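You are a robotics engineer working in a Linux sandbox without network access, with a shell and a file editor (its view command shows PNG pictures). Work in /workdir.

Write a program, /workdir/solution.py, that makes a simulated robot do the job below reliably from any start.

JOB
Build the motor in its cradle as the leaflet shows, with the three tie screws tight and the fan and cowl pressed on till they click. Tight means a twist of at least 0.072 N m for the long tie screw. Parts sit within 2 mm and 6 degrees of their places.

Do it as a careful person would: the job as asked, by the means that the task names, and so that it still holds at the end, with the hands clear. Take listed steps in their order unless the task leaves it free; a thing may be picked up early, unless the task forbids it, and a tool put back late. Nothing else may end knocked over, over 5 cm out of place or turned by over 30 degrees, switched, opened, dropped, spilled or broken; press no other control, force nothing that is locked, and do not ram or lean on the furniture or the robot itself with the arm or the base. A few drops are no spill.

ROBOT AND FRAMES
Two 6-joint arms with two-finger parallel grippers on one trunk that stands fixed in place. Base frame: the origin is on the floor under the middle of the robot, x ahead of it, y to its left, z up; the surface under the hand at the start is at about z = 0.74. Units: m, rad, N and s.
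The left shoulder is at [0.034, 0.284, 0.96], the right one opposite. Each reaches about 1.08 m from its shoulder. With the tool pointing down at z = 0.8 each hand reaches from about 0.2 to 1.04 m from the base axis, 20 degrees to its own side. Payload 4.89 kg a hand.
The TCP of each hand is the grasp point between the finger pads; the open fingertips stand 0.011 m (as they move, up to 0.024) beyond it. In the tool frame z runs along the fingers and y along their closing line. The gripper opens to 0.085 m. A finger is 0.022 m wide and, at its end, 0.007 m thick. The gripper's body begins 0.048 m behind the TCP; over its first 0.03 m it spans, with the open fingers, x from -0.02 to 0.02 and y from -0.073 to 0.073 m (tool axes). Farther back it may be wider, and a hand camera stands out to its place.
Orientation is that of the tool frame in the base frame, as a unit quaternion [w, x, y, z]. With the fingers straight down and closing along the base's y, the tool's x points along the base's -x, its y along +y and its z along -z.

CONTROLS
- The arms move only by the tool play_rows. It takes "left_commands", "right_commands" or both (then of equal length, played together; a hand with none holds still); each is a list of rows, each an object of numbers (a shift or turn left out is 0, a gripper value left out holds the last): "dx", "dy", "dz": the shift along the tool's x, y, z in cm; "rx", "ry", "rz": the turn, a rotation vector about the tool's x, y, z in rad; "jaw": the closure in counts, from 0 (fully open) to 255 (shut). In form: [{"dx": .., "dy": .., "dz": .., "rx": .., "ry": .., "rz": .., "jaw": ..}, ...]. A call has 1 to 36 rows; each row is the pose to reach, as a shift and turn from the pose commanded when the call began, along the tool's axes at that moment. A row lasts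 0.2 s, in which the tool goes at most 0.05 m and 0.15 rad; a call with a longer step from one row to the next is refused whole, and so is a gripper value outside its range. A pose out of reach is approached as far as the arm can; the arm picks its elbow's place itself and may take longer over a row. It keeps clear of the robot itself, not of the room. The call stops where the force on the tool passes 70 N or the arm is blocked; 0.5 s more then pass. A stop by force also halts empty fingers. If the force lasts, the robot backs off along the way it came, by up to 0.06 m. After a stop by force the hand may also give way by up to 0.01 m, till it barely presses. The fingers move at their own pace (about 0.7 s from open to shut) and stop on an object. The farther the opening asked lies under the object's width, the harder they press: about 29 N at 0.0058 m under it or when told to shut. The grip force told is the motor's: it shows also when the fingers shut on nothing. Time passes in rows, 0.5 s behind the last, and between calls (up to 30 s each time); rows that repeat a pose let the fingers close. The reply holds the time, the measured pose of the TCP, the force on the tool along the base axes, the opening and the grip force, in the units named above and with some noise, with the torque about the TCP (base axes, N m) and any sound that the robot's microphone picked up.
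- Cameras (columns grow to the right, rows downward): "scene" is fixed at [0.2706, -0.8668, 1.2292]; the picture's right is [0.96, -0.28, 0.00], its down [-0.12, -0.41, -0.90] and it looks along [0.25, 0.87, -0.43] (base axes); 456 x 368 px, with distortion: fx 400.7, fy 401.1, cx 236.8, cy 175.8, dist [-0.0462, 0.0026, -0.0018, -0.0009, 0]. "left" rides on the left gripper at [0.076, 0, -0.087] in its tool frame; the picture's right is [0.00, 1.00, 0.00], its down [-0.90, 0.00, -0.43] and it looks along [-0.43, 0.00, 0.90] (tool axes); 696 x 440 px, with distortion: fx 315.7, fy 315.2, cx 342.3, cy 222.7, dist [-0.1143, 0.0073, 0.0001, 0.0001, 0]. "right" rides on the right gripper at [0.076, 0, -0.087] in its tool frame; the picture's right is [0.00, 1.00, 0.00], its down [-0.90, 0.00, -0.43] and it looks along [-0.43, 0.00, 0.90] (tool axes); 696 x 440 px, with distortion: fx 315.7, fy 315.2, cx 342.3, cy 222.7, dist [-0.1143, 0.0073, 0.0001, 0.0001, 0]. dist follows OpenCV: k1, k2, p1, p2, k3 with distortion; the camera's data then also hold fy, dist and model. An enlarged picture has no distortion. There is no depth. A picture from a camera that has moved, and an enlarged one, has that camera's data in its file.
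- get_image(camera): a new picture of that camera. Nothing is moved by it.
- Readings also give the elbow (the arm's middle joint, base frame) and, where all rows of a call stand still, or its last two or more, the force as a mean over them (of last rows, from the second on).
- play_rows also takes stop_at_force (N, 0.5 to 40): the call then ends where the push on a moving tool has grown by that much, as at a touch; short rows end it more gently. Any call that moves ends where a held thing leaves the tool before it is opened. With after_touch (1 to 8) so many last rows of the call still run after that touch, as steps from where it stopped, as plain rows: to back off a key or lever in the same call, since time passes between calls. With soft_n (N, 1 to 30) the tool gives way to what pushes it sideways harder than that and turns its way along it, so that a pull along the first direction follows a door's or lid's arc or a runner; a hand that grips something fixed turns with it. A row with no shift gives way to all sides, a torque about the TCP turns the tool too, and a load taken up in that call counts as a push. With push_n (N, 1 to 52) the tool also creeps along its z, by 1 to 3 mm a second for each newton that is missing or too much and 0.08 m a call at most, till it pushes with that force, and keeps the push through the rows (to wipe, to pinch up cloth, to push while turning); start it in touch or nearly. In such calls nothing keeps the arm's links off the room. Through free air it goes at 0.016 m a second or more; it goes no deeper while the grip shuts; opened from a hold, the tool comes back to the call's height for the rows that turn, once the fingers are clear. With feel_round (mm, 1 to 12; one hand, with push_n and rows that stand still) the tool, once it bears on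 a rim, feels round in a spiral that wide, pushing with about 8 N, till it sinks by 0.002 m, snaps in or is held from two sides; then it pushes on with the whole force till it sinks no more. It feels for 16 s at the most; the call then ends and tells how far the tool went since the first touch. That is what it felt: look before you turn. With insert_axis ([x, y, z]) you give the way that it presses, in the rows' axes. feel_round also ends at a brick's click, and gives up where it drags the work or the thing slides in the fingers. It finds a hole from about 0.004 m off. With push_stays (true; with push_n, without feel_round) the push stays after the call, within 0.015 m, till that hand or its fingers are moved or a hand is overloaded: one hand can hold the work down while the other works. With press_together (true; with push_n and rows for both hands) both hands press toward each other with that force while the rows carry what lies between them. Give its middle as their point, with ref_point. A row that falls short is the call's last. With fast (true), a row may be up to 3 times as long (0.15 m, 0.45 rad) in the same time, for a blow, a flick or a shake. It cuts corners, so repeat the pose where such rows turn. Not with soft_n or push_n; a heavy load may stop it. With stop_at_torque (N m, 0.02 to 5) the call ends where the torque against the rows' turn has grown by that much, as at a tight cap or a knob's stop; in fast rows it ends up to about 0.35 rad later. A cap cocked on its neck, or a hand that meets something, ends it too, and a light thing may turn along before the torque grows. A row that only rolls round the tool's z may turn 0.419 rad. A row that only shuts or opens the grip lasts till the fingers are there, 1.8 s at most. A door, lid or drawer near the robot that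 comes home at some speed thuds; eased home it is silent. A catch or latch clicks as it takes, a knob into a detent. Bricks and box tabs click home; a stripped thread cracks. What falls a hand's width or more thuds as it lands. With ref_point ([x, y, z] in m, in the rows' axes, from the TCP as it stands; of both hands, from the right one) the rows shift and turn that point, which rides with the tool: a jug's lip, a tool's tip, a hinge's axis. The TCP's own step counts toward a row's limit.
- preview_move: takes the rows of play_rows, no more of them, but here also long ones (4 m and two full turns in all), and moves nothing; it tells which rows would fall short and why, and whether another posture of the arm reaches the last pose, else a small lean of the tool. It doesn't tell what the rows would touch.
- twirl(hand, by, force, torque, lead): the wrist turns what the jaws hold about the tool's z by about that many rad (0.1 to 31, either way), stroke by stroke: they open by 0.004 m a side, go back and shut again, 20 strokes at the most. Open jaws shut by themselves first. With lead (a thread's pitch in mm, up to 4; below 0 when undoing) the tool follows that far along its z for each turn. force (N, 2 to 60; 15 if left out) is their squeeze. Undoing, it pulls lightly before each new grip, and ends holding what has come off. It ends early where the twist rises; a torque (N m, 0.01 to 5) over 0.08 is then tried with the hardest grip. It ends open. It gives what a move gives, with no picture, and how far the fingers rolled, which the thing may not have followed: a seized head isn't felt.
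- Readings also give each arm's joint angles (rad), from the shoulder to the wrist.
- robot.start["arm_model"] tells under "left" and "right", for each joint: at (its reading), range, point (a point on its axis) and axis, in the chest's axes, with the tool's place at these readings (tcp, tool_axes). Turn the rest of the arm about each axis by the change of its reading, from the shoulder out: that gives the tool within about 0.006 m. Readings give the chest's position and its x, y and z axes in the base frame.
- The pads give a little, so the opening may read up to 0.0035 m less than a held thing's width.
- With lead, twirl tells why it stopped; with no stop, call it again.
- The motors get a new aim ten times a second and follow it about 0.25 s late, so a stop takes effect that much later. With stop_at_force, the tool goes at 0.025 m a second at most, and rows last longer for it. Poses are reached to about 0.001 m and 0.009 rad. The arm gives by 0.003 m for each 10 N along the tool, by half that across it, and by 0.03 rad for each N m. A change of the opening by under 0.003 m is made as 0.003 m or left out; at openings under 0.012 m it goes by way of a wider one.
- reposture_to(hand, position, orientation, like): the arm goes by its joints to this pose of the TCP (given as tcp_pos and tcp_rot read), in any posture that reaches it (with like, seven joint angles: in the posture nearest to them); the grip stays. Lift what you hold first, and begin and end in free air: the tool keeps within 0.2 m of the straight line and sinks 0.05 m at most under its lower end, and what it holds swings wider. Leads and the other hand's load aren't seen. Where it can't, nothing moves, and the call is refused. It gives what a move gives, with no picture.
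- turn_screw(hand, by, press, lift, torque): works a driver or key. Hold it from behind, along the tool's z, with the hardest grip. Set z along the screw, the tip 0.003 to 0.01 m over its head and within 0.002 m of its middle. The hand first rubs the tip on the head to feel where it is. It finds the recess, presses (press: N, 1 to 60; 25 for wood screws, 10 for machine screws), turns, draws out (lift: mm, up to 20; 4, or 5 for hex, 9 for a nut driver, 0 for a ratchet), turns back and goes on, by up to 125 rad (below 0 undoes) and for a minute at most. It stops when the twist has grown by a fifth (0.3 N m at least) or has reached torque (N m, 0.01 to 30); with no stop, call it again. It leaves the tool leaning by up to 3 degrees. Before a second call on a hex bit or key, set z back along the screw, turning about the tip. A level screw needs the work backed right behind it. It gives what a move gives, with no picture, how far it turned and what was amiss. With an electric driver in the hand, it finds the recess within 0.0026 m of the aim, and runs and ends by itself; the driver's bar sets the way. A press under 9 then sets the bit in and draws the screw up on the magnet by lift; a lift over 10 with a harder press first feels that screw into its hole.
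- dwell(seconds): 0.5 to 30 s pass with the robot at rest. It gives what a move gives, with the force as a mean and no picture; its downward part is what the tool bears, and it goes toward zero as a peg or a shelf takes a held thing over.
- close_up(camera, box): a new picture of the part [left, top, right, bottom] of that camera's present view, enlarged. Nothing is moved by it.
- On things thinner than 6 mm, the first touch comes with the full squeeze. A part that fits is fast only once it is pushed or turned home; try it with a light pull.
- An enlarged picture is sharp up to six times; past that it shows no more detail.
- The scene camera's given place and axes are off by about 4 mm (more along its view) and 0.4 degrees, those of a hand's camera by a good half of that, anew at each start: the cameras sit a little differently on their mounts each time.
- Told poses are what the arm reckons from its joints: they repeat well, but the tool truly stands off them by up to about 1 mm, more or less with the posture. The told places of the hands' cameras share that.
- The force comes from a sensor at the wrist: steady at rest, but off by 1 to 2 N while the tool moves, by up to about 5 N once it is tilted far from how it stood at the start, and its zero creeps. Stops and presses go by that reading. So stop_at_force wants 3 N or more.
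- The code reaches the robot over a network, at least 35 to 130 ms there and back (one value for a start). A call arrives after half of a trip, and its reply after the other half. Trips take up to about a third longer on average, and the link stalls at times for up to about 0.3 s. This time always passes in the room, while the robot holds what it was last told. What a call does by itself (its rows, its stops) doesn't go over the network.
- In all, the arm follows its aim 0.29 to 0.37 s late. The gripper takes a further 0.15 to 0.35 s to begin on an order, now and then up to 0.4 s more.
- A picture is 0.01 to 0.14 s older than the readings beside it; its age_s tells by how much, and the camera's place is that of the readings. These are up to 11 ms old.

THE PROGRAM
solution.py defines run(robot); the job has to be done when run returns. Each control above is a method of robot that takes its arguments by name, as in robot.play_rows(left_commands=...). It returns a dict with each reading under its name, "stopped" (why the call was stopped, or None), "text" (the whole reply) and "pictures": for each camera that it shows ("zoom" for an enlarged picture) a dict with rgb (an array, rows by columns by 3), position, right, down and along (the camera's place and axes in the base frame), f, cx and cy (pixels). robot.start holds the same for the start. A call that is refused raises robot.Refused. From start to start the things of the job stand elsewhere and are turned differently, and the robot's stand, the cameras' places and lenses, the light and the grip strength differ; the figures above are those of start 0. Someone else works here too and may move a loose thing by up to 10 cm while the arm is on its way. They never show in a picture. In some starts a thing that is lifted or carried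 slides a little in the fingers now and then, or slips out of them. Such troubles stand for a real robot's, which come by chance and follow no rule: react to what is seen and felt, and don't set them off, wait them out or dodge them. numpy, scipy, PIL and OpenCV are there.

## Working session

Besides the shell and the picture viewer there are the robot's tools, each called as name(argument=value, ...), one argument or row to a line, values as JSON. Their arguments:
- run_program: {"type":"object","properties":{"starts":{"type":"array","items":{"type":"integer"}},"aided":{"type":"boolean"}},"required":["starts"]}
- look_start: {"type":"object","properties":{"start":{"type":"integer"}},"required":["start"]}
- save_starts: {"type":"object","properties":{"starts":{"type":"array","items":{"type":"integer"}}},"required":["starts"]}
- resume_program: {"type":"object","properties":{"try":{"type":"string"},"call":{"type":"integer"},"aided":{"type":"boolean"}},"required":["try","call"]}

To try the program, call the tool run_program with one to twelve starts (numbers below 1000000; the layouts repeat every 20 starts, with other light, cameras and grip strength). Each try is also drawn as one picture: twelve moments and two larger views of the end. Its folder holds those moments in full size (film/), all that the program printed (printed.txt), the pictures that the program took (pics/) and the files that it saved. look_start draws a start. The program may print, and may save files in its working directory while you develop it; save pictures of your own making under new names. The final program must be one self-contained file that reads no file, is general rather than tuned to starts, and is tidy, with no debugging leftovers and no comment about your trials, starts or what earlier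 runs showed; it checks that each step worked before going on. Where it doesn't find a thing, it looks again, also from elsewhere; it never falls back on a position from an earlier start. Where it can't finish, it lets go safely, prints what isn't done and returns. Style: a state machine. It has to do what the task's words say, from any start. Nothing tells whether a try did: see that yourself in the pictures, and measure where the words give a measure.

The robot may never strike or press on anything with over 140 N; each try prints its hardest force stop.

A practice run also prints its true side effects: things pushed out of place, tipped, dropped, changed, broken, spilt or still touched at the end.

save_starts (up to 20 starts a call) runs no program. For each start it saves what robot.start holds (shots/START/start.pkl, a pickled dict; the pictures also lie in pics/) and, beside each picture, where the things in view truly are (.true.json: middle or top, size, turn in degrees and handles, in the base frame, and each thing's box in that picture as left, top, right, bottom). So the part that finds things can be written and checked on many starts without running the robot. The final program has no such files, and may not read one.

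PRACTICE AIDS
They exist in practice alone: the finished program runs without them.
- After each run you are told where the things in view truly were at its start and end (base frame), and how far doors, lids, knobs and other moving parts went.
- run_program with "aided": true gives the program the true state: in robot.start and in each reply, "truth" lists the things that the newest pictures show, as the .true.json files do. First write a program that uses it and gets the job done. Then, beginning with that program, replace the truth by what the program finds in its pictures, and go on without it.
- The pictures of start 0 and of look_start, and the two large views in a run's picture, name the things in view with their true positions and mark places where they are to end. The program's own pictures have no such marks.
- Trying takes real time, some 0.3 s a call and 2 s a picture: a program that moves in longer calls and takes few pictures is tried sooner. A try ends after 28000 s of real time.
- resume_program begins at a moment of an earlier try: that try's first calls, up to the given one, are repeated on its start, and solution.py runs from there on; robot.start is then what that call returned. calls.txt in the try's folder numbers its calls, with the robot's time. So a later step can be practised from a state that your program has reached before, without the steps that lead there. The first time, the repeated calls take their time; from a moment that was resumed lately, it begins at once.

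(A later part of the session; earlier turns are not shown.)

```bash
cd /workdir && ls -la . src dev runs && wc -l src/* && cat src/a_head.py src/b_shape.py src/b_table.py
```

```text
.:
total 68
drwxr-xr-x  9 agent agent  4096 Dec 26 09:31 .
drwxr-xr-x 22 root  root   4096 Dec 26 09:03 ..
drwxr-xr-x  2 agent agent  4096 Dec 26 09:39 dev
drwxr-xr-x  2 agent agent  4096 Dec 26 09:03 pics
drwxr-xr-x 14 agent agent  4096 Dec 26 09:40 runs
drwxr-xr-x 22 agent agent  4096 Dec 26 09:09 shots
-rw-r--r--  1 agent agent 29352 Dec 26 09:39 solution.py
drwxr-xr-x  2 agent agent  4096 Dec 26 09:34 src
drwxr-xr-x  3 agent agent  4096 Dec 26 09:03 start0
drwxr-xr-x  2 agent agent  4096 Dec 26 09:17 v

dev:
total 60
drwxr-xr-x 2 agent agent 4096 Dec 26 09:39 .
drwxr-xr-x 9 agent agent 4096 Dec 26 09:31 ..
-rw-r--r-- 1 agent agent  307 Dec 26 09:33 MR.pkl
-rw-r--r-- 1 agent agent 2767 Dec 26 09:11 base0.py
-rwxr-xr-x 1 agent agent  111 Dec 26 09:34 build.sh
-rw-r--r-- 1 agent agent 4559 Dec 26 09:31 geo.py
-rw-r--r-- 1 agent agent  853 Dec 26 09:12 mont.py
-rw-r--r-- 1 agent agent 1425 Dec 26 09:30 rect.py
-rw-r--r-- 1 agent agent  401 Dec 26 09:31 t1.py
-rw-r--r-- 1 agent agent 2620 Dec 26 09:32 t2.py
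-rw-r--r-- 1 agent agent 2754 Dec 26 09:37 t3.py
-rw-r--r-- 1 agent agent  903 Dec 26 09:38 t4.py
-rw-r--r-- 1 agent agent 1300 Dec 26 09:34 x1.py
-rw-r--r-- 1 agent agent  203 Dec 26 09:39 x2.py

runs:
total 56
drwxr-xr-x 14 agent agent 4096 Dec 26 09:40 .
drwxr-xr-x  9 agent agent 4096 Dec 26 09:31 ..
drwxr-xr-x  4 agent agent 4096 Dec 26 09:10 002_start0
drwxr-xr-x  4 agent agent 4096 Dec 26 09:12 003_start0
drwxr-xr-x  4 agent agent 4096 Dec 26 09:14 004_start0
drwxr-xr-x  4 agent agent 4096 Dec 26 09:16 005_start0
drwxr-xr-x  4 agent agent 4096 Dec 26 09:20 006_start0
drwxr-xr-x  4 agent agent 4096 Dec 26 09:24 007_start0
drwxr-xr-x  4 agent agent 4096 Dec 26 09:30 008_start0
drwxr-xr-x  4 agent agent 4096 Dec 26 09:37 009_start0
drwxr-xr-x  4 agent agent 4096 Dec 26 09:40 010_start1
drwxr-xr-x  4 agent agent 4096 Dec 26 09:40 010_start2
drwxr-xr-x  4 agent agent 4096 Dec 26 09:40 010_start4
drwxr-xr-x  4 agent agent 4096 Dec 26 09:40 010_start7

src:
total 48
drwxr-xr-x 2 agent agent  4096 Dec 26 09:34 .
drwxr-xr-x 9 agent agent  4096 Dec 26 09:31 ..
-rw-r--r-- 1 agent agent  2079 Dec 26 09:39 a_head.py
-rw-r--r-- 1 agent agent  5680 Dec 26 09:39 b_shape.py
-rw-r--r-- 1 agent agent  2843 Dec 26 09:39 b_table.py
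-rw-r--r-- 1 agent agent 12594 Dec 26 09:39 c_vision.py
-rw-r--r-- 1 agent agent  5953 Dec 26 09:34 d_arm.py
   77 src/a_head.py
  113 src/b_shape.py
   39 src/b_table.py
  238 src/c_vision.py
  126 src/d_arm.py
  593 total
"""Builds the small motor in its cradle as the leaflet shows.

The hand cameras find every part by fitting its edges.  A state machine takes
the parts in the leaflet's order; each step looks again before it grips, checks
the part in the fingers, sets it by feel and checks the result in a picture.
"""
import cv2
import numpy as np
from scipy.spatial.transform import Rotation

MM = 1e-3
DEG = np.pi / 180
UP = np.array([0.0, 0.0, 1.0])
DOWN = np.diag([-1.0, 1.0, -1.0])             # tool axes with the fingers straight down
TABLE = 0.74                                  # the table's height as told; calibration refines it
WORK_AREA = np.array([[0.15, -0.6], [0.76, 0.6]])


# ------------------------------------------------------------------ geometry

def turn(vector):
    return Rotation.from_rotvec(vector).as_matrix()


def turn_vector(matrix):
    return Rotation.from_matrix(matrix).as_rotvec()


def yawed(angle):
    return turn(UP * angle)


def wrap(angle, period=2 * np.pi):
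    return (angle + period / 2) % period - period / 2


def unit(vector):
    return vector / np.maximum(np.linalg.norm(vector, axis=-1, keepdims=True), 1e-12)


def norm(vector):
    return float(np.linalg.norm(vector))


class Pose:
    """A place p and axes R."""

    def __init__(self, p=(0, 0, 0), R=None):
        self.p = np.array(p, float)
        self.R = np.eye(3) if R is None else np.array(R, float)

    def __mul__(self, other):
        return Pose(self.at(other.p), self.R @ other.R)

    def inverse(self):
        return Pose(-self.R.T @ self.p, self.R.T)

    def at(self, points):
        return np.asarray(points, float) @ self.R.T + self.p

    def local(self, points):
        return (np.asarray(points, float) - self.p) @ self.R

    def moved(self, shift):
        return Pose(self.p + shift, self.R)

    def raised(self, height):
        return self.moved(UP * height)

    @property
    def yaw(self):
        return float(np.arctan2(self.R[1, 0], self.R[0, 0]))

    @property
    def tilt(self):
        return float(np.arccos(np.clip(self.R[2, 2], -1, 1)))


# -------------------------------------------------------------------- shapes

class Shape:
    """The edges and solids of a thing, given in mm about its axis, z up from its foot.

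    Its first top rings show from above.  It looks the same after a turn by period degrees (0: by any turn).
    """

    def __init__(self, name, radius=0, height=0, top=0, period=0):
        self.name, self.radius, self.height = name, radius * MM, height * MM
        self.top, self.period = top, period * DEG
        self.middle = UP * self.height / 2
        self.rings, self.lines, self.walls, self.tubes, self.boxes = [], [], [], [], []

    @staticmethod
    def spots(at):
        """The axis itself, or the places (distance, first angle, count) evenly round it."""
        if at is None:
            return [(0.0, 0.0)]
        distance, first, count = at
        angles = first * DEG + np.arange(count) * 2 * np.pi / count
        return list(zip(distance * np.cos(angles), distance * np.sin(angles)))

    def ring(self, *radius_heights, at=None, arc=(0, 360)):
        for radius, z in radius_heights:
            for x, y in self.spots(at):
                phase = np.arctan2(y, x)
                self.rings.append((x * MM, y * MM, radius * MM, z * MM, phase + arc[0] * DEG, phase + arc[1] * DEG))
        return self

    def line(self, *corners, count=1):
        """A chain of straight edges, repeated count times round the axis."""
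        for k in range(count):
            chain = np.array(corners, float) * MM @ yawed(2 * np.pi * k / count).T
            self.lines += zip(chain[:-1], chain[1:])
        return self

    def tube(self, inner, outer, foot, top, at=None, wall=True):
        """A solid that hides what is behind it; with wall, its contour is an edge."""
        for x, y in self.spots(at):
            self.tubes.append(np.array([x, y, inner, outer, foot, top]) * MM)
            if wall:
                self.wall((outer, foot), (outer, top), at=(np.hypot(x, y), np.arctan2(y, x) / DEG, 1))
        return self

    def wall(self, lower, upper, at=None):
        for x, y in self.spots(at):
            self.walls.append(np.array([x, y, *lower, *upper]) * MM)
        return self

    def box(self, low, high, count=1):
        for k in range(count):
            self.boxes.append((np.array(low) * MM, np.array(high) * MM, yawed(2 * np.pi * k / count)))
        return self

    def turns(self, pose):
        """The pose with every yaw that needs a try of its own."""
        count = max(1, round(self.period / (3 * DEG)))
        return [Pose(pose.p, pose.R @ yawed(self.period * (k - count // 2) / count)) for k in range(count)]

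    def edges(self, eye, spacing):
        """Points along all edges as seen from eye, their directions and their edges' numbers."""
        points, tangents = [], []
        for x, y, radius, z, first, last in self.rings:
            count = max(4, int((last - first) * radius / spacing))
            angles = first + (np.arange(count) + 0.5) / count * (last - first)
            cos, sin, level = np.cos(angles), np.sin(angles), np.zeros(count)
            points.append(np.column_stack([x + radius * cos, y + radius * sin, z + level]))
            tangents.append(np.column_stack([-sin, cos, level]))
        lines = list(self.lines)
        for x, y, r0, z0, r1, z1 in self.walls:
            away = np.hypot(eye[0] - x, eye[1] - y)
            graze = (r0 + (eye[2] - z0) * (r1 - r0) / (z1 - z0)) / max(away, 1e-6)
            for side in (-1, 1) if abs(graze) < 0.8 else ():
                angle = np.arctan2(eye[1] - y, eye[0] - x) + side * np.arccos(graze)
                cos, sin = np.cos(angle), np.sin(angle)
                lines.append((np.array([x + r0 * cos, y + r0 * sin, z0]), np.array([x + r1 * cos, y + r1 * sin, z1])))
        for start, end in lines:
            seen = norm(np.cross(end - start, unit(start - eye)))
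            count = max(1, int(seen / spacing))
            points.append(start + np.outer((np.arange(count) + 0.5) / count, end - start))
            tangents.append(np.tile(unit(end - start), (count, 1)))
        tags = np.repeat(np.arange(len(points)), [len(p) for p in points])
        return np.vstack(points), np.vstack(tangents), tags

    def hides(self, points, eye, skin=0.35 * MM):
        """Which points have one of the solids between themselves and the eye."""
        ray = unit(eye - points) + 1e-9
        flat = np.sum(ray[:, :2] ** 2, 1)
        hidden = np.zeros(len(points), bool)

        def within(offset, radius):
            middle = -np.sum(offset * ray[:, :2], 1) / flat
            half = np.sqrt(np.maximum(middle ** 2 - (np.sum(offset ** 2, 1) - radius ** 2) / flat, 0))
            return middle - half, middle + half

        for x, y, inner, outer, foot, top in self.tubes:
            low, high = (foot + skin - points[:, 2]) / ray[:, 2], (top - skin - points[:, 2]) / ray[:, 2]
            enter, leave = within(points[:, :2] - [x, y], outer - skin)
            enter = np.maximum(np.maximum(enter, np.minimum(low, high)), 0)
            leave = np.minimum(leave, np.maximum(low, high))
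            depth = np.maximum(leave - enter, 0)
            if inner:
                first, last = within(points[:, :2] - [x, y], inner + skin)
                depth -= np.maximum(np.minimum(leave, last) - np.maximum(enter, first), 0)
            hidden |= depth > skin
        for low, high, axes in self.boxes:
            start, way = points @ axes, ray @ axes + 1e-9
            a, b = (low + skin - start) / way, (high - skin - start) / way
            hidden |= np.maximum(a, b).min(1) - np.maximum(np.minimum(a, b).max(1), 0) > skin
        return hidden


BOSSES, PINS = (38, 0, 3), (38, 60, 3)        # where the screws and the cradle's pins stand

CRADLE = (Shape("cradle", 46, 46, top=2, period=120)
          .ring((45.7, 33.4), (26.25, 33.6)).tube(26, 46, 6, 34)
          .ring((3.15, 43.3), (1, 45.7), at=PINS).tube(0, 3.15, 34, 43.3, at=PINS))
FLANGE = (Shape("flange", 46, 24, top=4, period=120)
          .ring((45.55, 9.8), (30.35, 14), (14.05, 22), (5.5, 15), (16.1, 21.8), (6.48, 16), (13.05, 21), (29.2, 12.8))
          .ring((46, 4.5), (32.05, 10.3))
          .ring((5.85, 23.8), (4.8, 24), (2.6, 21.7), at=BOSSES).ring((3.65, 9.6), at=PINS)
          .tube(5.5, 46, 4, 10).tube(29.2, 32, 10, 13.8, wall=False).tube(5.5, 16.4, 10, 16, wall=False)
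          .tube(13.1, 16.4, 10, 22).tube(3.6, 6.1, 10, 24, at=BOSSES))
BEARING = (Shape("bearing", 13, 8, top=3)
           .ring((12.5, 8), (10.92, 8), (7.18, 8), (5.6, 8), (12.94, 0.4)).tube(5.1, 13, 0, 8))
STATOR = (Shape("stator", 29, 66, top=2)
          .ring((25.85, 65.6), (28.8, 65), (29, 61.2), (29, 0.1), (26.2, 60.5))
          .tube(26, 29, 0, 66).tube(16, 26, 12, 54, wall=False))
ROTOR = (Shape("rotor", 15.5, 130, top=2)
         .ring((13.6, 75.5), (14.5, 74), (14.6, 71.5), (3.2, 130), (4.45, 128.3), (4.5, 123.6), (6.8, 88.5))
         .tube(0, 15.4, 42, 70).tube(0, 14.5, 38, 75.5, wall=False).tube(0, 7, 75.5, 88.5)
         .tube(0, 4.95, 88.5, 97.5).tube(0, 4.5, 97.5, 128.3))
SHIELD = (Shape("end shield", 44, 37, top=4, period=120)
          .ring((5.45, 36.8), (22.76, 30.05), (24.67, 30.05), (17.0, 36.7), (25.7, 29))
          .ring((2.56, 25.4), at=BOSSES).ring((5.88, 26), at=BOSSES, arc=(-47, 47))
          .line((42, 4.3, 26), (21.8, 23.2, 26), count=3).line((42, -4.3, 26), (21.8, -23.2, 26), count=3)
          .tube(5.4, 17.2, 26, 37).tube(22.7, 25.8, 26, 29.6, wall=False).tube(5.4, 32, 20, 26, wall=False)
          .tube(2.6, 6, 0, 26, at=BOSSES).box((20, -13, 20), (33, 13, 26), count=3))
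SCREW = (Shape("tie screw", 4.5, 67, top=2)
         .ring((3.25, 67), (4.35, 65.9), (4.4, 62.5)).tube(0, 4.4, 62.5, 66.5).tube(0, 2.45, 1, 62.5))
SEAL = (Shape("seal", 10, 9, top=3)
        .ring((10, 8.15), (9.2, 9), (5.46, 9), (4.64, 8.15), (10, 0.8)).tube(4.7, 10, 0, 9))
FAN = (Shape("fan", 23, 13, top=3, period=45)
       .ring((22.96, 1.8), (8, 12.85), (4.63, 13)).tube(4.7, 8, 0, 13, wall=False).tube(4.7, 23, 0, 1.8, wall=False)
       .line((8, 0.8, 12), (22.8, 0.8, 12), (22.8, -0.8, 12), (8, -0.8, 12), count=8)
       .box((8, -0.8, 0), (22.8, 0.8, 12), count=8))
COWL = (Shape("cowl", 29, 40, top=4, period=45)
        .ring((23.96, 40), (20.88, 39.9), (19.14, 39.9), (15.87, 39.9), (14.13, 39.9), (10.85, 39.9), (29, 0))
        .line((6, 0.8, 39.9), (24, 0.8, 39.9), count=8).line((6, -0.8, 39.9), (24, -0.8, 39.9), count=8)
        .tube(0, 29, 0, 36).tube(0, 27, 36, 39.9, wall=False))
```

```bash
cd /workdir && cat src/c_vision.py
```

```text
# -------------------------------------------------------------------- vision

class View:
    """An undistorted picture with its camera's pose and its brightness slopes."""

    def __init__(self, picture, mount=None):
        rgb = np.ascontiguousarray(picture["rgb"])
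        self.f, self.cx, self.cy = picture["f"], picture["cx"], picture["cy"]
        axes = np.column_stack([picture["right"], picture["down"], picture["along"]])
        self.told = Pose(picture["position"], Rotation.from_matrix(axes).as_matrix())
        self.camera = self.told * mount if mount else self.told
        self.image = cv2.GaussianBlur(rgb.astype(np.float32), (0, 0), 1.1)
        self.size = np.array(rgb.shape[1::-1])
        self.dx = cv2.Sobel(self.image, cv2.CV_32F, 1, 0, scale=1 / 8)
        self.dy = cv2.Sobel(self.image, cv2.CV_32F, 0, 1, scale=1 / 8)
        self.grain = max(0.35, float(np.percentile(np.linalg.norm(self.dx, axis=2), 30)) * 1.3)
        self.maps = None

    def edge_maps(self):
        if self.maps is None:
            self.maps = direction_maps(self.dx / self.grain, self.dy / self.grain)
        return self.maps

    def project(self, points):
        local = self.camera.local(points)
        depth = np.maximum(local[..., 2:], 1e-3)
        return local[..., :2] / depth * self.f + [self.cx, self.cy]

    def rays(self, uv):
        flat = (np.asarray(uv, float) - [self.cx, self.cy]) / self.f
        return np.concatenate([flat, np.ones_like(flat[..., :1])], -1) @ self.camera.R.T

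    def on_level(self, uv, level):
        rays = self.rays(uv)
        return self.camera.p + rays * (level - self.camera.p[2]) / np.minimum(rays[..., 2:], -0.05)

    def inside(self, uv, margin=3):
        return np.all((uv >= margin) & (uv < self.size - margin), axis=-1)

    def scale(self, point):
        """Pixels to the metre at a point."""
        return self.f / max(self.camera.local(point)[2], 0.02)

    @staticmethod
    def read(image, uv):
        uv = np.asarray(uv, np.float32)
        flat = uv.reshape(-1, 2)
        padded = np.pad(flat, ((0, -len(flat) % 1024), (0, 0))).reshape(-1, 1024, 2)
        values = cv2.remap(image, padded, None, cv2.INTER_LINEAR, borderMode=cv2.BORDER_REPLICATE)
        return values.reshape(-1, *image.shape[2:])[:len(flat)].reshape(*uv.shape[:-1], *image.shape[2:])

    def slopes(self, uv, normal):
        """The slopes of the colours across and along an edge, in units of the grain."""
        dx, dy = self.read(self.dx, uv), self.read(self.dy, uv)
        nx, ny = normal[..., :1], normal[..., 1:]
        return (dx * nx + dy * ny) / self.grain, (dy * nx - dx * ny) / self.grain


class Outline:
    """The edge points of a shape that a view shows, with their normals in the picture."""

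    def __init__(self, view, shape, pose, blockers=(), spacing=5):
        eye = view.camera.p
        points, tangents, self.tags = shape.edges(pose.local(eye), spacing / view.scale(pose.at(shape.middle)))
        world = pose.at(points)
        uv = view.project(world)
        along = view.project(world + tangents @ pose.R.T * 1e-4) - uv
        keep = view.inside(uv) & ~shape.hides(points, pose.local(eye))
        for other, place in blockers:
            keep &= ~other.hides(place.local(world), place.local(eye))
        along = unit(along[keep])
        self.points, self.uv, self.tags = points[keep], uv[keep], self.tags[keep]
        self.normal = np.column_stack([-along[:, 1], along[:, 0]])


def edge_worth(across, along):
    """Between 0 and 1: how much the slopes look like an edge of the wanted direction."""
    across, along = np.sum(across ** 2, axis=-1), np.sum(along ** 2, axis=-1)
    return np.maximum(across - 3 * along, 0) / (across + along + 12)


def nearest_edges(view, uv, normal, reach):
    """For each point the offset of the best edge within reach along its normal, and its weight."""
    steps = np.arange(-np.ceil(reach) - 1, np.ceil(reach) + 1.5, 0.5 if reach < 5 else 1.0)
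    tangent = np.column_stack([normal[:, 1], -normal[:, 0]])
    line = uv[:, None] + steps[:, None] * normal[:, None]
    band = line[None] + np.array([-1.5, 0, 1.5])[:, None, None, None] * tangent[None, :, None]
    across, along = (slope.mean(0) for slope in view.slopes(band, normal[None, :, None]))
    strength, worth = np.linalg.norm(across, axis=-1), edge_worth(across, along)
    before, here, after = strength[:, :-2], strength[:, 1:-1], strength[:, 2:]
    merit = (here > before) * (here >= after) * worth[:, 1:-1] * here ** 0.3
    merit *= np.exp(-(steps[1:-1] / reach) ** 2 * 1.5)
    rows, best = np.arange(len(uv)), merit.argmax(1)
    before, here, after = before[rows, best], here[rows, best], after[rows, best]
    between = 0.5 * (after - before) / np.maximum(2 * here - before - after, 1e-6)
    offset = steps[1:-1][best] + np.clip(between, -0.5, 0.5) * (steps[1] - steps[0])
    return offset, worth[rows, best + 1] * (merit[rows, best] > 0)


def edge_equations(view, outline, pose, reach):
    """Weighted equations of the edge offsets, in shifts and turns of the thing and of the camera."""
    world = pose.at(outline.points)
    offset, weight = nearest_edges(view, view.project(world), outline.normal, reach)
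    local = view.camera.local(world)
    gain = np.column_stack([outline.normal, -np.sum(outline.normal * local[:, :2], 1) / local[:, 2]])
    metres = local[:, 2] / view.f
    outward = gain @ view.camera.R.T
    thing = np.hstack([outward, np.cross(world - pose.p, outward)])
    camera = -np.hstack([gain, np.cross(local, gain)])
    weight = weight / (1 + (offset / max(0.4 * reach, 0.8)) ** 2) ** 2
    return thing, camera, offset * metres, weight


def direction_maps(dx, dy, count=12):
    """For each of count directions, a picture of how well thin edges of that normal show."""
    xx, xy, yy = np.sum(dx * dx, 2), np.sum(dx * dy, 2), np.sum(dy * dy, 2)
    whole, maps = xx + yy, []
    for angle in np.arange(count) * np.pi / count:
        cos, sin = np.float32(np.cos(angle)), np.float32(np.sin(angle))
        across = cos * cos * xx + 2 * cos * sin * xy + sin * sin * yy
        around = cv2.blur(across, (7, 7))
        maps.append(np.maximum(4 * across - 3 * whole, 0) / (0.7 * whole + 0.6 * around + 12))
    return np.array(maps)


def slide_scores(maps, uv, normal, reach):
    """The mean edge worth of an outline for each shift within reach (columns, rows)."""
    reach = np.asarray(reach, int)
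    bins = np.round(np.arctan2(normal[:, 1], normal[:, 0]) / np.pi * len(maps)).astype(int) % len(maps)
    scores = np.zeros(2 * reach[::-1] + 1, np.float32)
    size = np.array(maps.shape[:0:-1])
    for point, k in zip(np.round(uv).astype(int), bins):
        low, high = np.maximum(point - reach, 0), np.minimum(point + reach + 1, size)
        if np.all(high > low):
            a, b = low - point + reach, high - point + reach
            scores[a[1]:b[1], a[0]:b[0]] += maps[k, low[1]:high[1], low[0]:high[0]]
    return scores / max(len(uv), 1)


def peaks(scores, count, apart):
    """The best local maxima as (score, column, row)."""
    rows, columns = np.nonzero(scores >= cv2.dilate(scores, np.ones((2 * apart + 1,) * 2, np.uint8)))
    order = np.argsort(-scores[rows, columns])[:count]
    return [(float(scores[rows[k], columns[k]]), columns[k], rows[k]) for k in order]


class Fit:
    """A pose measured in a view: how well its edges show, and how firmly they fix the pose."""

    def __init__(self, pose, score=0.0, firmness=None):
        self.pose, self.score = pose, score
        self.firmness = np.zeros((6, 6)) if firmness is None else firmness


def slack(shift, swing, axes=np.eye(3), lever=(0, 0, 0)):
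    """How far a pose may be off: mm along the axes, degrees about them round a pivot lever behind its foot."""
    effect = np.block([[axes, np.cross(axes.T, lever).T], [np.zeros((3, 3)), axes]])
    return effect @ np.diag(np.r_[np.multiply(shift, MM), np.multiply(swing, DEG)] ** 2) @ effect.T


def refine(view, shape, guess, spread, blockers=(), reaches=(6, 4, 3, 2, 1.5)):
    """Pulls a shape onto the edges near it, as far as the slack in spread lets it."""
    pose, prior = guess, np.linalg.inv(spread)
    for reach in reaches:
        outline = Outline(view, shape, pose, blockers)
        if len(outline.uv) < 12:
            return Fit(pose)
        thing, _, offset, weight = edge_equations(view, outline, pose, reach)
        weight = weight * min(1.0, 60 / len(weight)) / (0.15 * MM) ** 2
        firmness = thing.T @ (thing * weight[:, None])
        away = np.r_[pose.p - guess.p, turn_vector(pose.R @ guess.R.T)]
        step = np.linalg.solve(firmness + prior, thing.T @ (offset * weight) - prior @ away)
        pose = Pose(pose.p + step[:3], turn(step[3:]) @ pose.R)
    offset, worth = nearest_edges(view, view.project(pose.at(outline.points)), outline.normal, 2)
    return Fit(pose, float(np.mean(worth * np.exp(-(offset / 1.3) ** 2))), firmness)


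def match(view, shape, guess, spread, blockers=(), reach=4 * MM, variants=None, tries=3):
    """The best fit of a shape within reach of a guess, or of any variant of the guess."""
    found = []
    for start in variants or [guess]:
        outline = Outline(view, shape, start, blockers, spacing=7)
        if len(outline.uv) < 10:
            continue
        middle = start.at(outline.points.mean(0))
        pixels = int(min(reach * view.scale(middle), 150)) + 1
        scores = slide_scores(view.edge_maps(), outline.uv, outline.normal, (pixels, pixels))
        slope = (view.project(middle + np.eye(3) * 1e-4) - view.project(middle)).T / 1e-4
        loose = spread[:3, :3] @ slope.T
        for score, column, row in peaks(cv2.GaussianBlur(scores, (0, 0), 1.0), tries, 3):
            shift = loose @ np.linalg.solve(slope @ loose, [column - pixels, row - pixels])
            found.append((score, start.moved(shift)))
    found.sort(key=lambda item: -item[0])
    fits = [refine(view, shape, pose, spread, blockers) for _, pose in found[:tries]]
    return max(fits, key=lambda fit: fit.score, default=Fit(guess))


def solve_mount(views, fits, start):
    """How the camera truly sits on its hand, and where the thing is that all views show."""
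    spread = np.array([2.5 * MM] * 3 + [0.005] * 3 + [0.01] * 3 + [0.002, 0.002, 0.2])
    wobble = np.diag(np.square([0.25 * MM] * 3 + [0.002] * 3))
    matrix, pull = np.diag(1 / spread ** 2), np.zeros(12)
    for view, fit in zip(views, fits):
        axes, arm = view.told.R, fit.pose.p - view.told.p
        swing = np.cross(np.eye(3), arm).T
        effect = np.hstack([-np.block([[axes, swing @ axes], [np.zeros((3, 3)), axes]]), np.eye(6)])
        weight = np.linalg.inv(np.linalg.inv(fit.firmness + np.eye(6)) + wobble)
        matrix += effect.T @ weight @ effect
        pull += effect.T @ weight @ np.r_[fit.pose.p - start.p, turn_vector(fit.pose.R @ start.R.T)]
    found = np.linalg.solve(matrix, pull)
    return Pose(found[:3], turn(found[3:6])), Pose(start.p + found[6:9], yawed(start.yaw + found[11]))


def sightings(view, shape, level, count=6, pitch=1.25 * MM):
    """Fits of a shape, standing at a level, at the places of a view where its top rings show best."""
    corners = view.on_level([[0, 0], [view.size[0], 0], view.size, [0, view.size[1]]], level)[:, :2]
    low, high = np.maximum(corners.min(0), WORK_AREA[0]), np.minimum(corners.max(0), WORK_AREA[1])
    if np.any(high - low < 20 * MM):
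        return []
    grid = np.stack(np.meshgrid(*(np.arange(a, b, pitch) for a, b in zip(low, high))), -1)
    scores, planes = 0, {}
    for _, _, radius, z, _, _ in shape.rings[:shape.top]:
        key = round(z / (2 * MM))
        if key not in planes:
            flat = view.read(view.image, view.project(np.dstack([grid, np.full(grid.shape[:2], level + z)])))
            planes[key] = direction_maps(*(cv2.Sobel(flat, cv2.CV_32F, *way, scale=0.125 / view.grain)
                                           for way in ((1, 0), (0, 1))))
        angles = np.arange(24) * np.pi / 12
        normal, half = np.column_stack([np.cos(angles), np.sin(angles)]), np.array(grid.shape[1::-1]) // 2
        scores = scores + slide_scores(planes[key], half + normal * radius / pitch, normal, half)
    fits = []
    for _, column, row in peaks(cv2.GaussianBlur(scores, (0, 0), 0.7), count, 6):
        guess = Pose([*(low + pitch * np.array([column, row])), level])
        fits.append(match(view, shape, guess, slack((2, 2, 0.5), (0.1, 0.1, 3)), reach=3 * MM,
                          variants=shape.turns(guess), tries=2))
    return sorted(fits, key=lambda fit: -fit.score)
```

```bash
cd /workdir && cat src/d_arm.py dev/build.sh dev/geo.py dev/x2.py dev/x1.py dev/mont.py
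```

```text
# ----------------------------------------------------------------------- arm

def tool(position, yaw=0.0, pitch=0.0):
    """A tool pose with the fingers down, turned by yaw and leaned forward by pitch."""
    return Pose(position, yawed(yaw) @ turn([0, -pitch, 0]) @ DOWN)


def heading(pose):
    """The yaw of a tool pose."""
    return float(np.arctan2(-pose.R[0, 1], pose.R[1, 1]))


def fingertip_reach(opening):
    """How far the fingertips stand beyond the TCP."""
    return float(np.interp(opening / MM, [0, 10, 18, 28, 38, 52, 65, 85],
                           [23.9, 24.0, 24.1, 23.6, 22.5, 20.2, 17.3, 10.7])) * MM


def jaw_count(opening):
    return float(np.interp(opening / MM, [0, 10.4, 18.4, 28.4, 38.4, 52.4, 65.3, 85.2],
                           [255, 225, 200, 170, 140, 100, 60, 0]))


class Arm:
    """One arm with its hand and camera, moved by absolute poses."""

    def __init__(self, robot, side):
        self.robot, self.side = robot, side
        self.take(robot.start)
        self.aim = self.pose
        self.lens = robot.start["pictures"][side]
        self.seat = self.pose.inverse() * View(self.lens).told     # the camera as told, in the tool frame
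        self.mount = Pose()                                        # what calibration adds to that

    def take(self, reply):
        w, x, y, z = reply[self.side + "_tcp_rot"]
        self.pose = Pose(reply[self.side + "_tcp_pos"], Rotation.from_quat([x, y, z, w]).as_matrix())
        self.force = np.array(reply[self.side + "_wrist_force"], float)
        self.moment = np.array(reply[self.side + "_moment"], float)
        self.opening = reply[self.side + "_gripper_width"]
        self.stopped, self.text = reply["stopped"], reply["text"]

    def play(self, poses, jaw=None, **options):
        """Goes through poses, one a row.  Returns whether the call ran to its end."""
        for first in range(0, len(poses), 36):
            start, rows = self.aim, []
            for pose in poses[first:first + 36]:
                step = start.inverse() * pose
                values = np.r_[step.p * 100, turn_vector(step.R)].round(5).tolist()
                rows.append(dict(zip(("dx", "dy", "dz", "rx", "ry", "rz"), values)))
                if jaw is not None:
                    rows[-1]["jaw"] = round(jaw)
                self.aim = pose
            self.take(self.robot.play_rows(**{self.side + "_commands": rows}, **options))
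            if self.stopped:
                way = unit(self.aim.p - start.p)
                on_line = Pose(start.p + way * (way @ (self.pose.p - start.p)), self.aim.R)
                self.aim = on_line if "row's line" in self.stopped else self.pose
                return False
        return True

    def line(self, start, end, step):
        """Poses from start to end; the yaw changes without passing the half turn."""
        first, last = heading(start), heading(end)
        lean = yawed(-first) @ start.R
        leaning = turn_vector(yawed(-last) @ end.R @ lean.T)
        count = int(np.ceil(max(norm(end.p - start.p) / step, (abs(last - first) + norm(leaning)) / 0.14, 1)))
        return [Pose(start.p + (end.p - start.p) * t, yawed(first + (last - first) * t) @ turn(leaning * t) @ lean)
                for t in np.arange(1, count + 1) / count]

    def move(self, *goals, step=0.035, jaw=None, **options):
        """Goes through free air along straight lines."""
        poses = []
        for goal in goals:
            poses += self.line(poses[-1] if poses else self.aim, goal, step)
        arrived = self.play(poses + poses[-1:], jaw, **options)
        off = self.aim.inverse() * self.pose
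        if arrived and norm(off.p) < 2 * MM and norm(turn_vector(off.R)) < 0.02:
            self.aim = self.aim * Pose(off.p * 0.2, turn(turn_vector(off.R) * 0.2))
        return arrived and norm(off.p) < 5 * MM

    def settle(self, goal, point=(0, 0, 0), within=0.35 * MM, tries=5):
        """Nudges the aim till a point of the tool stands over where the goal pose has it."""
        for attempt in range(tries):
            miss = (goal.at(point) - self.pose.at(point)) * [1, 1, 0]
            if norm(miss) < within * (1 + 0.15 * attempt):
                break
            self.play([self.aim.moved(0.7 * miss)] * 2)

    def grip(self, opening):
        self.play([self.aim], jaw_count(opening))

    def rest(self, seconds=0.5):
        self.take(self.robot.dwell(seconds=seconds))

    def overview(self):
        return self.picture([0, 0, *self.lens["rgb"].shape[1::-1]])

    def picture(self, box):
        reply = self.robot.close_up(camera=self.side, box=[int(value) for value in box])
        view = View(reply["pictures"]["zoom"], self.mount)
        view.tool = self.pose
        return view

    def look(self, points, margin=6 * MM):
        """An enlarged picture of the place where the points are."""
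        local = (self.pose * self.seat * self.mount).local(np.atleast_2d(points))
        depth = np.maximum(local[:, 2:], 0.03)
        flat = local[:, :2] / depth
        squared = np.minimum(np.sum(flat ** 2, 1, keepdims=True), 2)
        k1, k2 = self.lens["dist"][:2]
        uv = flat * (1 + k1 * squared + k2 * squared ** 2) * self.lens["f"] + [self.lens["cx"], self.lens["cy"]]
        pad = margin / depth * self.lens["f"]
        low, high = (uv - pad).min(0), (uv + pad).max(0)
        size = np.array(self.lens["rgb"].shape[1::-1])
        half = size / 2 * np.clip(np.max((high - low) / size), 1 / 6, 1)
        middle = np.clip((low + high) / 2, half, size - half)
        return self.picture([*(middle - half), *(middle + half)])

    def viewpoint(self, target, distance, yaw, slant, pitch=0.0):
        """The tool pose whose camera sees the target from that far, along a ray slanted forward."""
        pose = tool(target, yaw, pitch)
        ray = yawed(yaw) @ [np.sin(slant), 0, -np.cos(slant)]
        return pose.moved(-ray * distance - pose.R @ self.seat.p)

#!/bin/bash
# usage: build.sh [extra files]  -> solution.py
cd /workdir; cat src/[a-z]_*.py "$@" > solution.py
import sys,pickle,json,glob,os
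sys.path.insert(0,'/workdir/dev')
from mont import mont
for _f in sorted(glob.glob('/workdir/src/[a-c]*.py')): exec(compile(open(_f).read(),_f,'exec'))
np.set_printoptions(precision=2,suppress=True,linewidth=200)
def load(f):
    if f.endswith('.pkl'): return pickle.load(open(f,'rb'))
    d=json.load(open(f[:-4]+'.json')); d['rgb']=cv2.imread(f)[:,:,::-1]; return d
def draw(view,items,blockers=(),crop=False,s=1):
    im=np.clip(view.image,0,255).astype(np.uint8)[:,:,::-1].copy()
    if s!=1: im=cv2.resize(im,None,fx=s,fy=s,interpolation=cv2.INTER_CUBIC)
    allp=[]
    for sh,po in items:
        o=Outline(view,sh,po,[b for b in list(items)+list(blockers) if b[1] is not po],spacing=7)
        for u,v in o.uv: cv2.circle(im,(int(round((u+.5)*s-.5)),int(round((v+.5)*s-.5))),1 if s>1 else 0,(0,0,255),-1)
        allp.append(o.uv)
    if crop:
        a=np.vstack(allp)*s; lo=np.maximum(a.min(0)-15,0).astype(int); hi=(a.max(0)+15).astype(int); im=im[lo[1]:hi[1],lo[0]:hi[0]].copy()
    return im
def heat(views,poses,shape,rr,zz,at=None,step=0.1):
    """mean edge strength of the ring (r,z), per view"""
    rs=np.arange(*rr,step); zs=np.arange(*zz,step); ang=np.linspace(0,2*np.pi,72,endpoint=False); out=[]
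    for v,po in zip(views,poses):
        H=np.zeros((len(zs),len(rs)))
        for i,z in enumerate(zs):
          for x,y in Shape.spots(at):
            P=np.stack([x+rs[:,None]*np.cos(ang),y+rs[:,None]*np.sin(ang),np.full((len(rs),72),z)],-1)*MM
            T=np.stack([-np.sin(ang),np.cos(ang),0*ang],-1)*1e-4
            uv=v.project(po.at(P)); al=unit(v.project(po.at(P+T))-uv); n=np.stack([-al[...,1],al[...,0]],-1)
            a,b=v.slopes(uv,n); H[i]+=(np.log1p(np.linalg.norm(a,axis=-1))*edge_worth(a,b)).mean(1)
        out.append(H)
    return rs,zs,out
def bundle(views,shape,pose,mount=None,free_mount=False,free_rings=False,reaches=(20,12,8,5,3,3,2,2),fixz=True,perview=0.0,blockers=(),verbose=True):
    """development only: thing pose, optional mount, per-view camera shifts and ring sizes"""
    mount=mount or Pose(); shifts=np.zeros((len(views),6)); r0=[tuple(r) for r in shape.rings]
    groups={}
    for i,r in enumerate(shape.rings): groups.setdefault((round(np.hypot(r[0],r[1])/MM,1),r[2],r[3]),[]).append(i)
    G=list(groups.values()); gi={i:k for k,g in enumerate(G) for i in g}; dG=np.zeros((len(G),3))
    n0=12+6*len(views); N=n0+3*len(G)
    for it,reach in enumerate(reaches):
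        A=np.zeros((N,N)); b=np.zeros(N); st=[]; gw=np.zeros(len(G)); gn=np.zeros(len(G))
        for k,v in enumerate(views):
            v.camera=v.told*mount*Pose(shifts[k,:3],turn(shifts[k,3:]))
            o=Outline(v,shape,pose,blockers,spacing=3); th,ca,off,w=edge_equations(v,o,pose,reach)
            J=np.zeros((len(off),N)); J[:,:6]=th; J[:,6:12]=ca; J[:,12+6*k:18+6*k]=ca
            out=th[:,:3]@pose.R
            for i,r in enumerate(shape.rings):
                m=o.tags==i; g=n0+3*gi[i]; gw[gi[i]]+=w[m].sum(); gn[gi[i]]+=m.sum()
                J[m,g]=np.sum(unit(o.points[m,:2]-r[:2])*out[m,:2],1); J[m,g+1]=out[m,2]; J[m,g+2]=out[m,:2]@unit(np.array(r[:2]))
            W=w/(0.15*MM)**2/5; A+=J.T@(J*W[:,None]); b+=J.T@(off*W); st.append((np.sqrt(np.sum(w*off**2)/w.sum())/MM,w.mean()))
        sig=np.r_[1,1,1e-7 if fixz else 1,1e-6,1e-6,0.1 if any(r[0] for r in shape.rings) or shape.lines else 1e-6,[3e-3]*3+[5e-3]*3 if free_mount else [1e-8]*6,np.tile([perview+1e-8]*3+[perview*2+1e-8]*3,len(views)),np.full(3*len(G),1e-3 if free_rings and reach<=8 else 1e-8)]
        A+=np.diag(1/sig**2); b[12:n0]-=shifts.ravel()/sig[12:n0]**2
        d=np.linalg.solve(A,b)
        pose=Pose(pose.p+d[:3],turn(d[3:6])@pose.R); mount=mount*Pose(d[6:9],turn(d[9:12])); shifts+=d[12:n0].reshape(-1,6); dG+=d[n0:].reshape(-1,3)
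        for i,r in enumerate(r0):
            g=dG[gi[i]]; u=unit(np.array(r[:2]))
            shape.rings[i]=(r[0]+u[0]*g[2],r[1]+u[1]*g[2],r[2]+g[0],r[3]+g[1],r[4],r[5])
    for k,v in enumerate(views): v.camera=v.told*mount*Pose(shifts[k,:3],turn(shifts[k,3:]))
    if verbose:
        print(shape.name,'pose',pose.p*1000,round(pose.yaw/DEG,2),'mount',mount.p*1000,turn_vector(mount.R)*1000,'rms/w',np.array(st).T.round(2).tolist())
        if perview: print('  shifts',(shifts*1000).round(1).tolist())
        if free_rings:
            for k,g in enumerate(G): r=shape.rings[g[0]]; print('   ring at %.2f r %.2f z %.2f (%+.2f %+.2f) w %.2f n %d'%(np.hypot(r[0],r[1])/MM,r[2]/MM,r[3]/MM,dG[k,0]/MM,dG[k,1]/MM,gw[k]/max(gn[k],1),gn[k]))
    return pose,mount

def run(robot):
    L,R=Arm(robot,'left'),Arm(robot,'right')
    for A,sg in ((L,1),(R,-1)):
        print(A.move(tool([0.36,0.24*sg,1.12])))
        v=A.picture([110,0,574,293])
        v=A.overview()

def run(robot):
    L,R=Arm(robot,'left'),Arm(robot,'right')
    L.move(tool([0.5,0.35,1.06])); R.move(tool([0.5,-0.4,1.06]))
    g=Pose([0.455,0.025,0.74])
    for A,sg in ((R,1),(L,-1)):
        V=[];F=[]
        for d,yaw,sl,pi in ((0.3,0,0,0),(0.17,0,10,0),(0.17,90,30,0),(0.2,-90,10,0),(0.22,180-50,35,0),(0.22,45,55,30),(0.17,0,35,0)):
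            p=A.viewpoint(g.at([0,0,0.034]),d,yaw*DEG*sg,sl*DEG,pi*DEG)
            A.move(Pose(p.p*[1,1,0]+[0,0,1.0],p.R)) if not V else None
            print(A.move(p),p.p.round(3))
            v=A.look(g.at([[x*0.046,y*0.046,0.034] for x in(-1,1) for y in (-1,1)]))
            f=match(v,CRADLE,g,np.array([3*MM]*3+[0.005,0.005,0.05]),reach=6*MM); V.append(v);F.append(f); print((f.pose.p*1000).round(2),f.score,f.pose.yaw)
        m,p=solve_mount(V,F,g); print(m.p*1000,turn_vector(m.R)*1000,p.p*1000,p.yaw)
        for v in V:
            v.camera=v.told*m; f=match(v,CRADLE,p,np.array([1*MM]*3+[0.002,0.002,0.05])); print('  ',((f.pose.p-p.p)*1000).round(2),f.score)
        A.move(A.aim.raised(0.12),tool([0.45,-0.35*sg,1.06]))
    L.move(tool([0.5,0.2,1.1],-90*DEG,65*DEG))
    for yaw in (0,90):
        R.move(tool([0.5,-0.1,0.96],yaw*DEG),jaw=jaw_count(0.04))
        print(R.pose.p,R.pose.R)
        L.look(R.pose.at([[0,0,0.03],[0,0,-0.25]]))
import sys,cv2,numpy as np
def mont(out,files,cols,rot=False,scale=1.0,label=True):
    ims=[]
    for f in files:
        im=cv2.imread(f) if isinstance(f,str) else f
        if rot: im=im[::-1,::-1].copy()
        if scale!=1: im=cv2.resize(im,None,fx=scale,fy=scale,interpolation=cv2.INTER_AREA if scale<1 else cv2.INTER_CUBIC)
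        if label and isinstance(f,str): cv2.putText(im,f.split('/')[-1][:-4],(3,14),0,0.5,(0,0,255),1)
        ims.append(im)
    H=max(i.shape[0] for i in ims);W=max(i.shape[1] for i in ims)
    rows=(len(ims)+cols-1)//cols
    M=np.zeros((rows*H,cols*W,3),np.uint8)
    for k,i in enumerate(ims): M[k//cols*H:k//cols*H+i.shape[0],k%cols*W:k%cols*W+i.shape[1]]=i
    cv2.imwrite(out,M)
if __name__=='__main__':
    a=sys.argv[1:]; rot='-r' in a; a=[x for x in a if x!='-r']
    mont(a[0],a[3:],int(a[1]),rot,float(a[2]))
```

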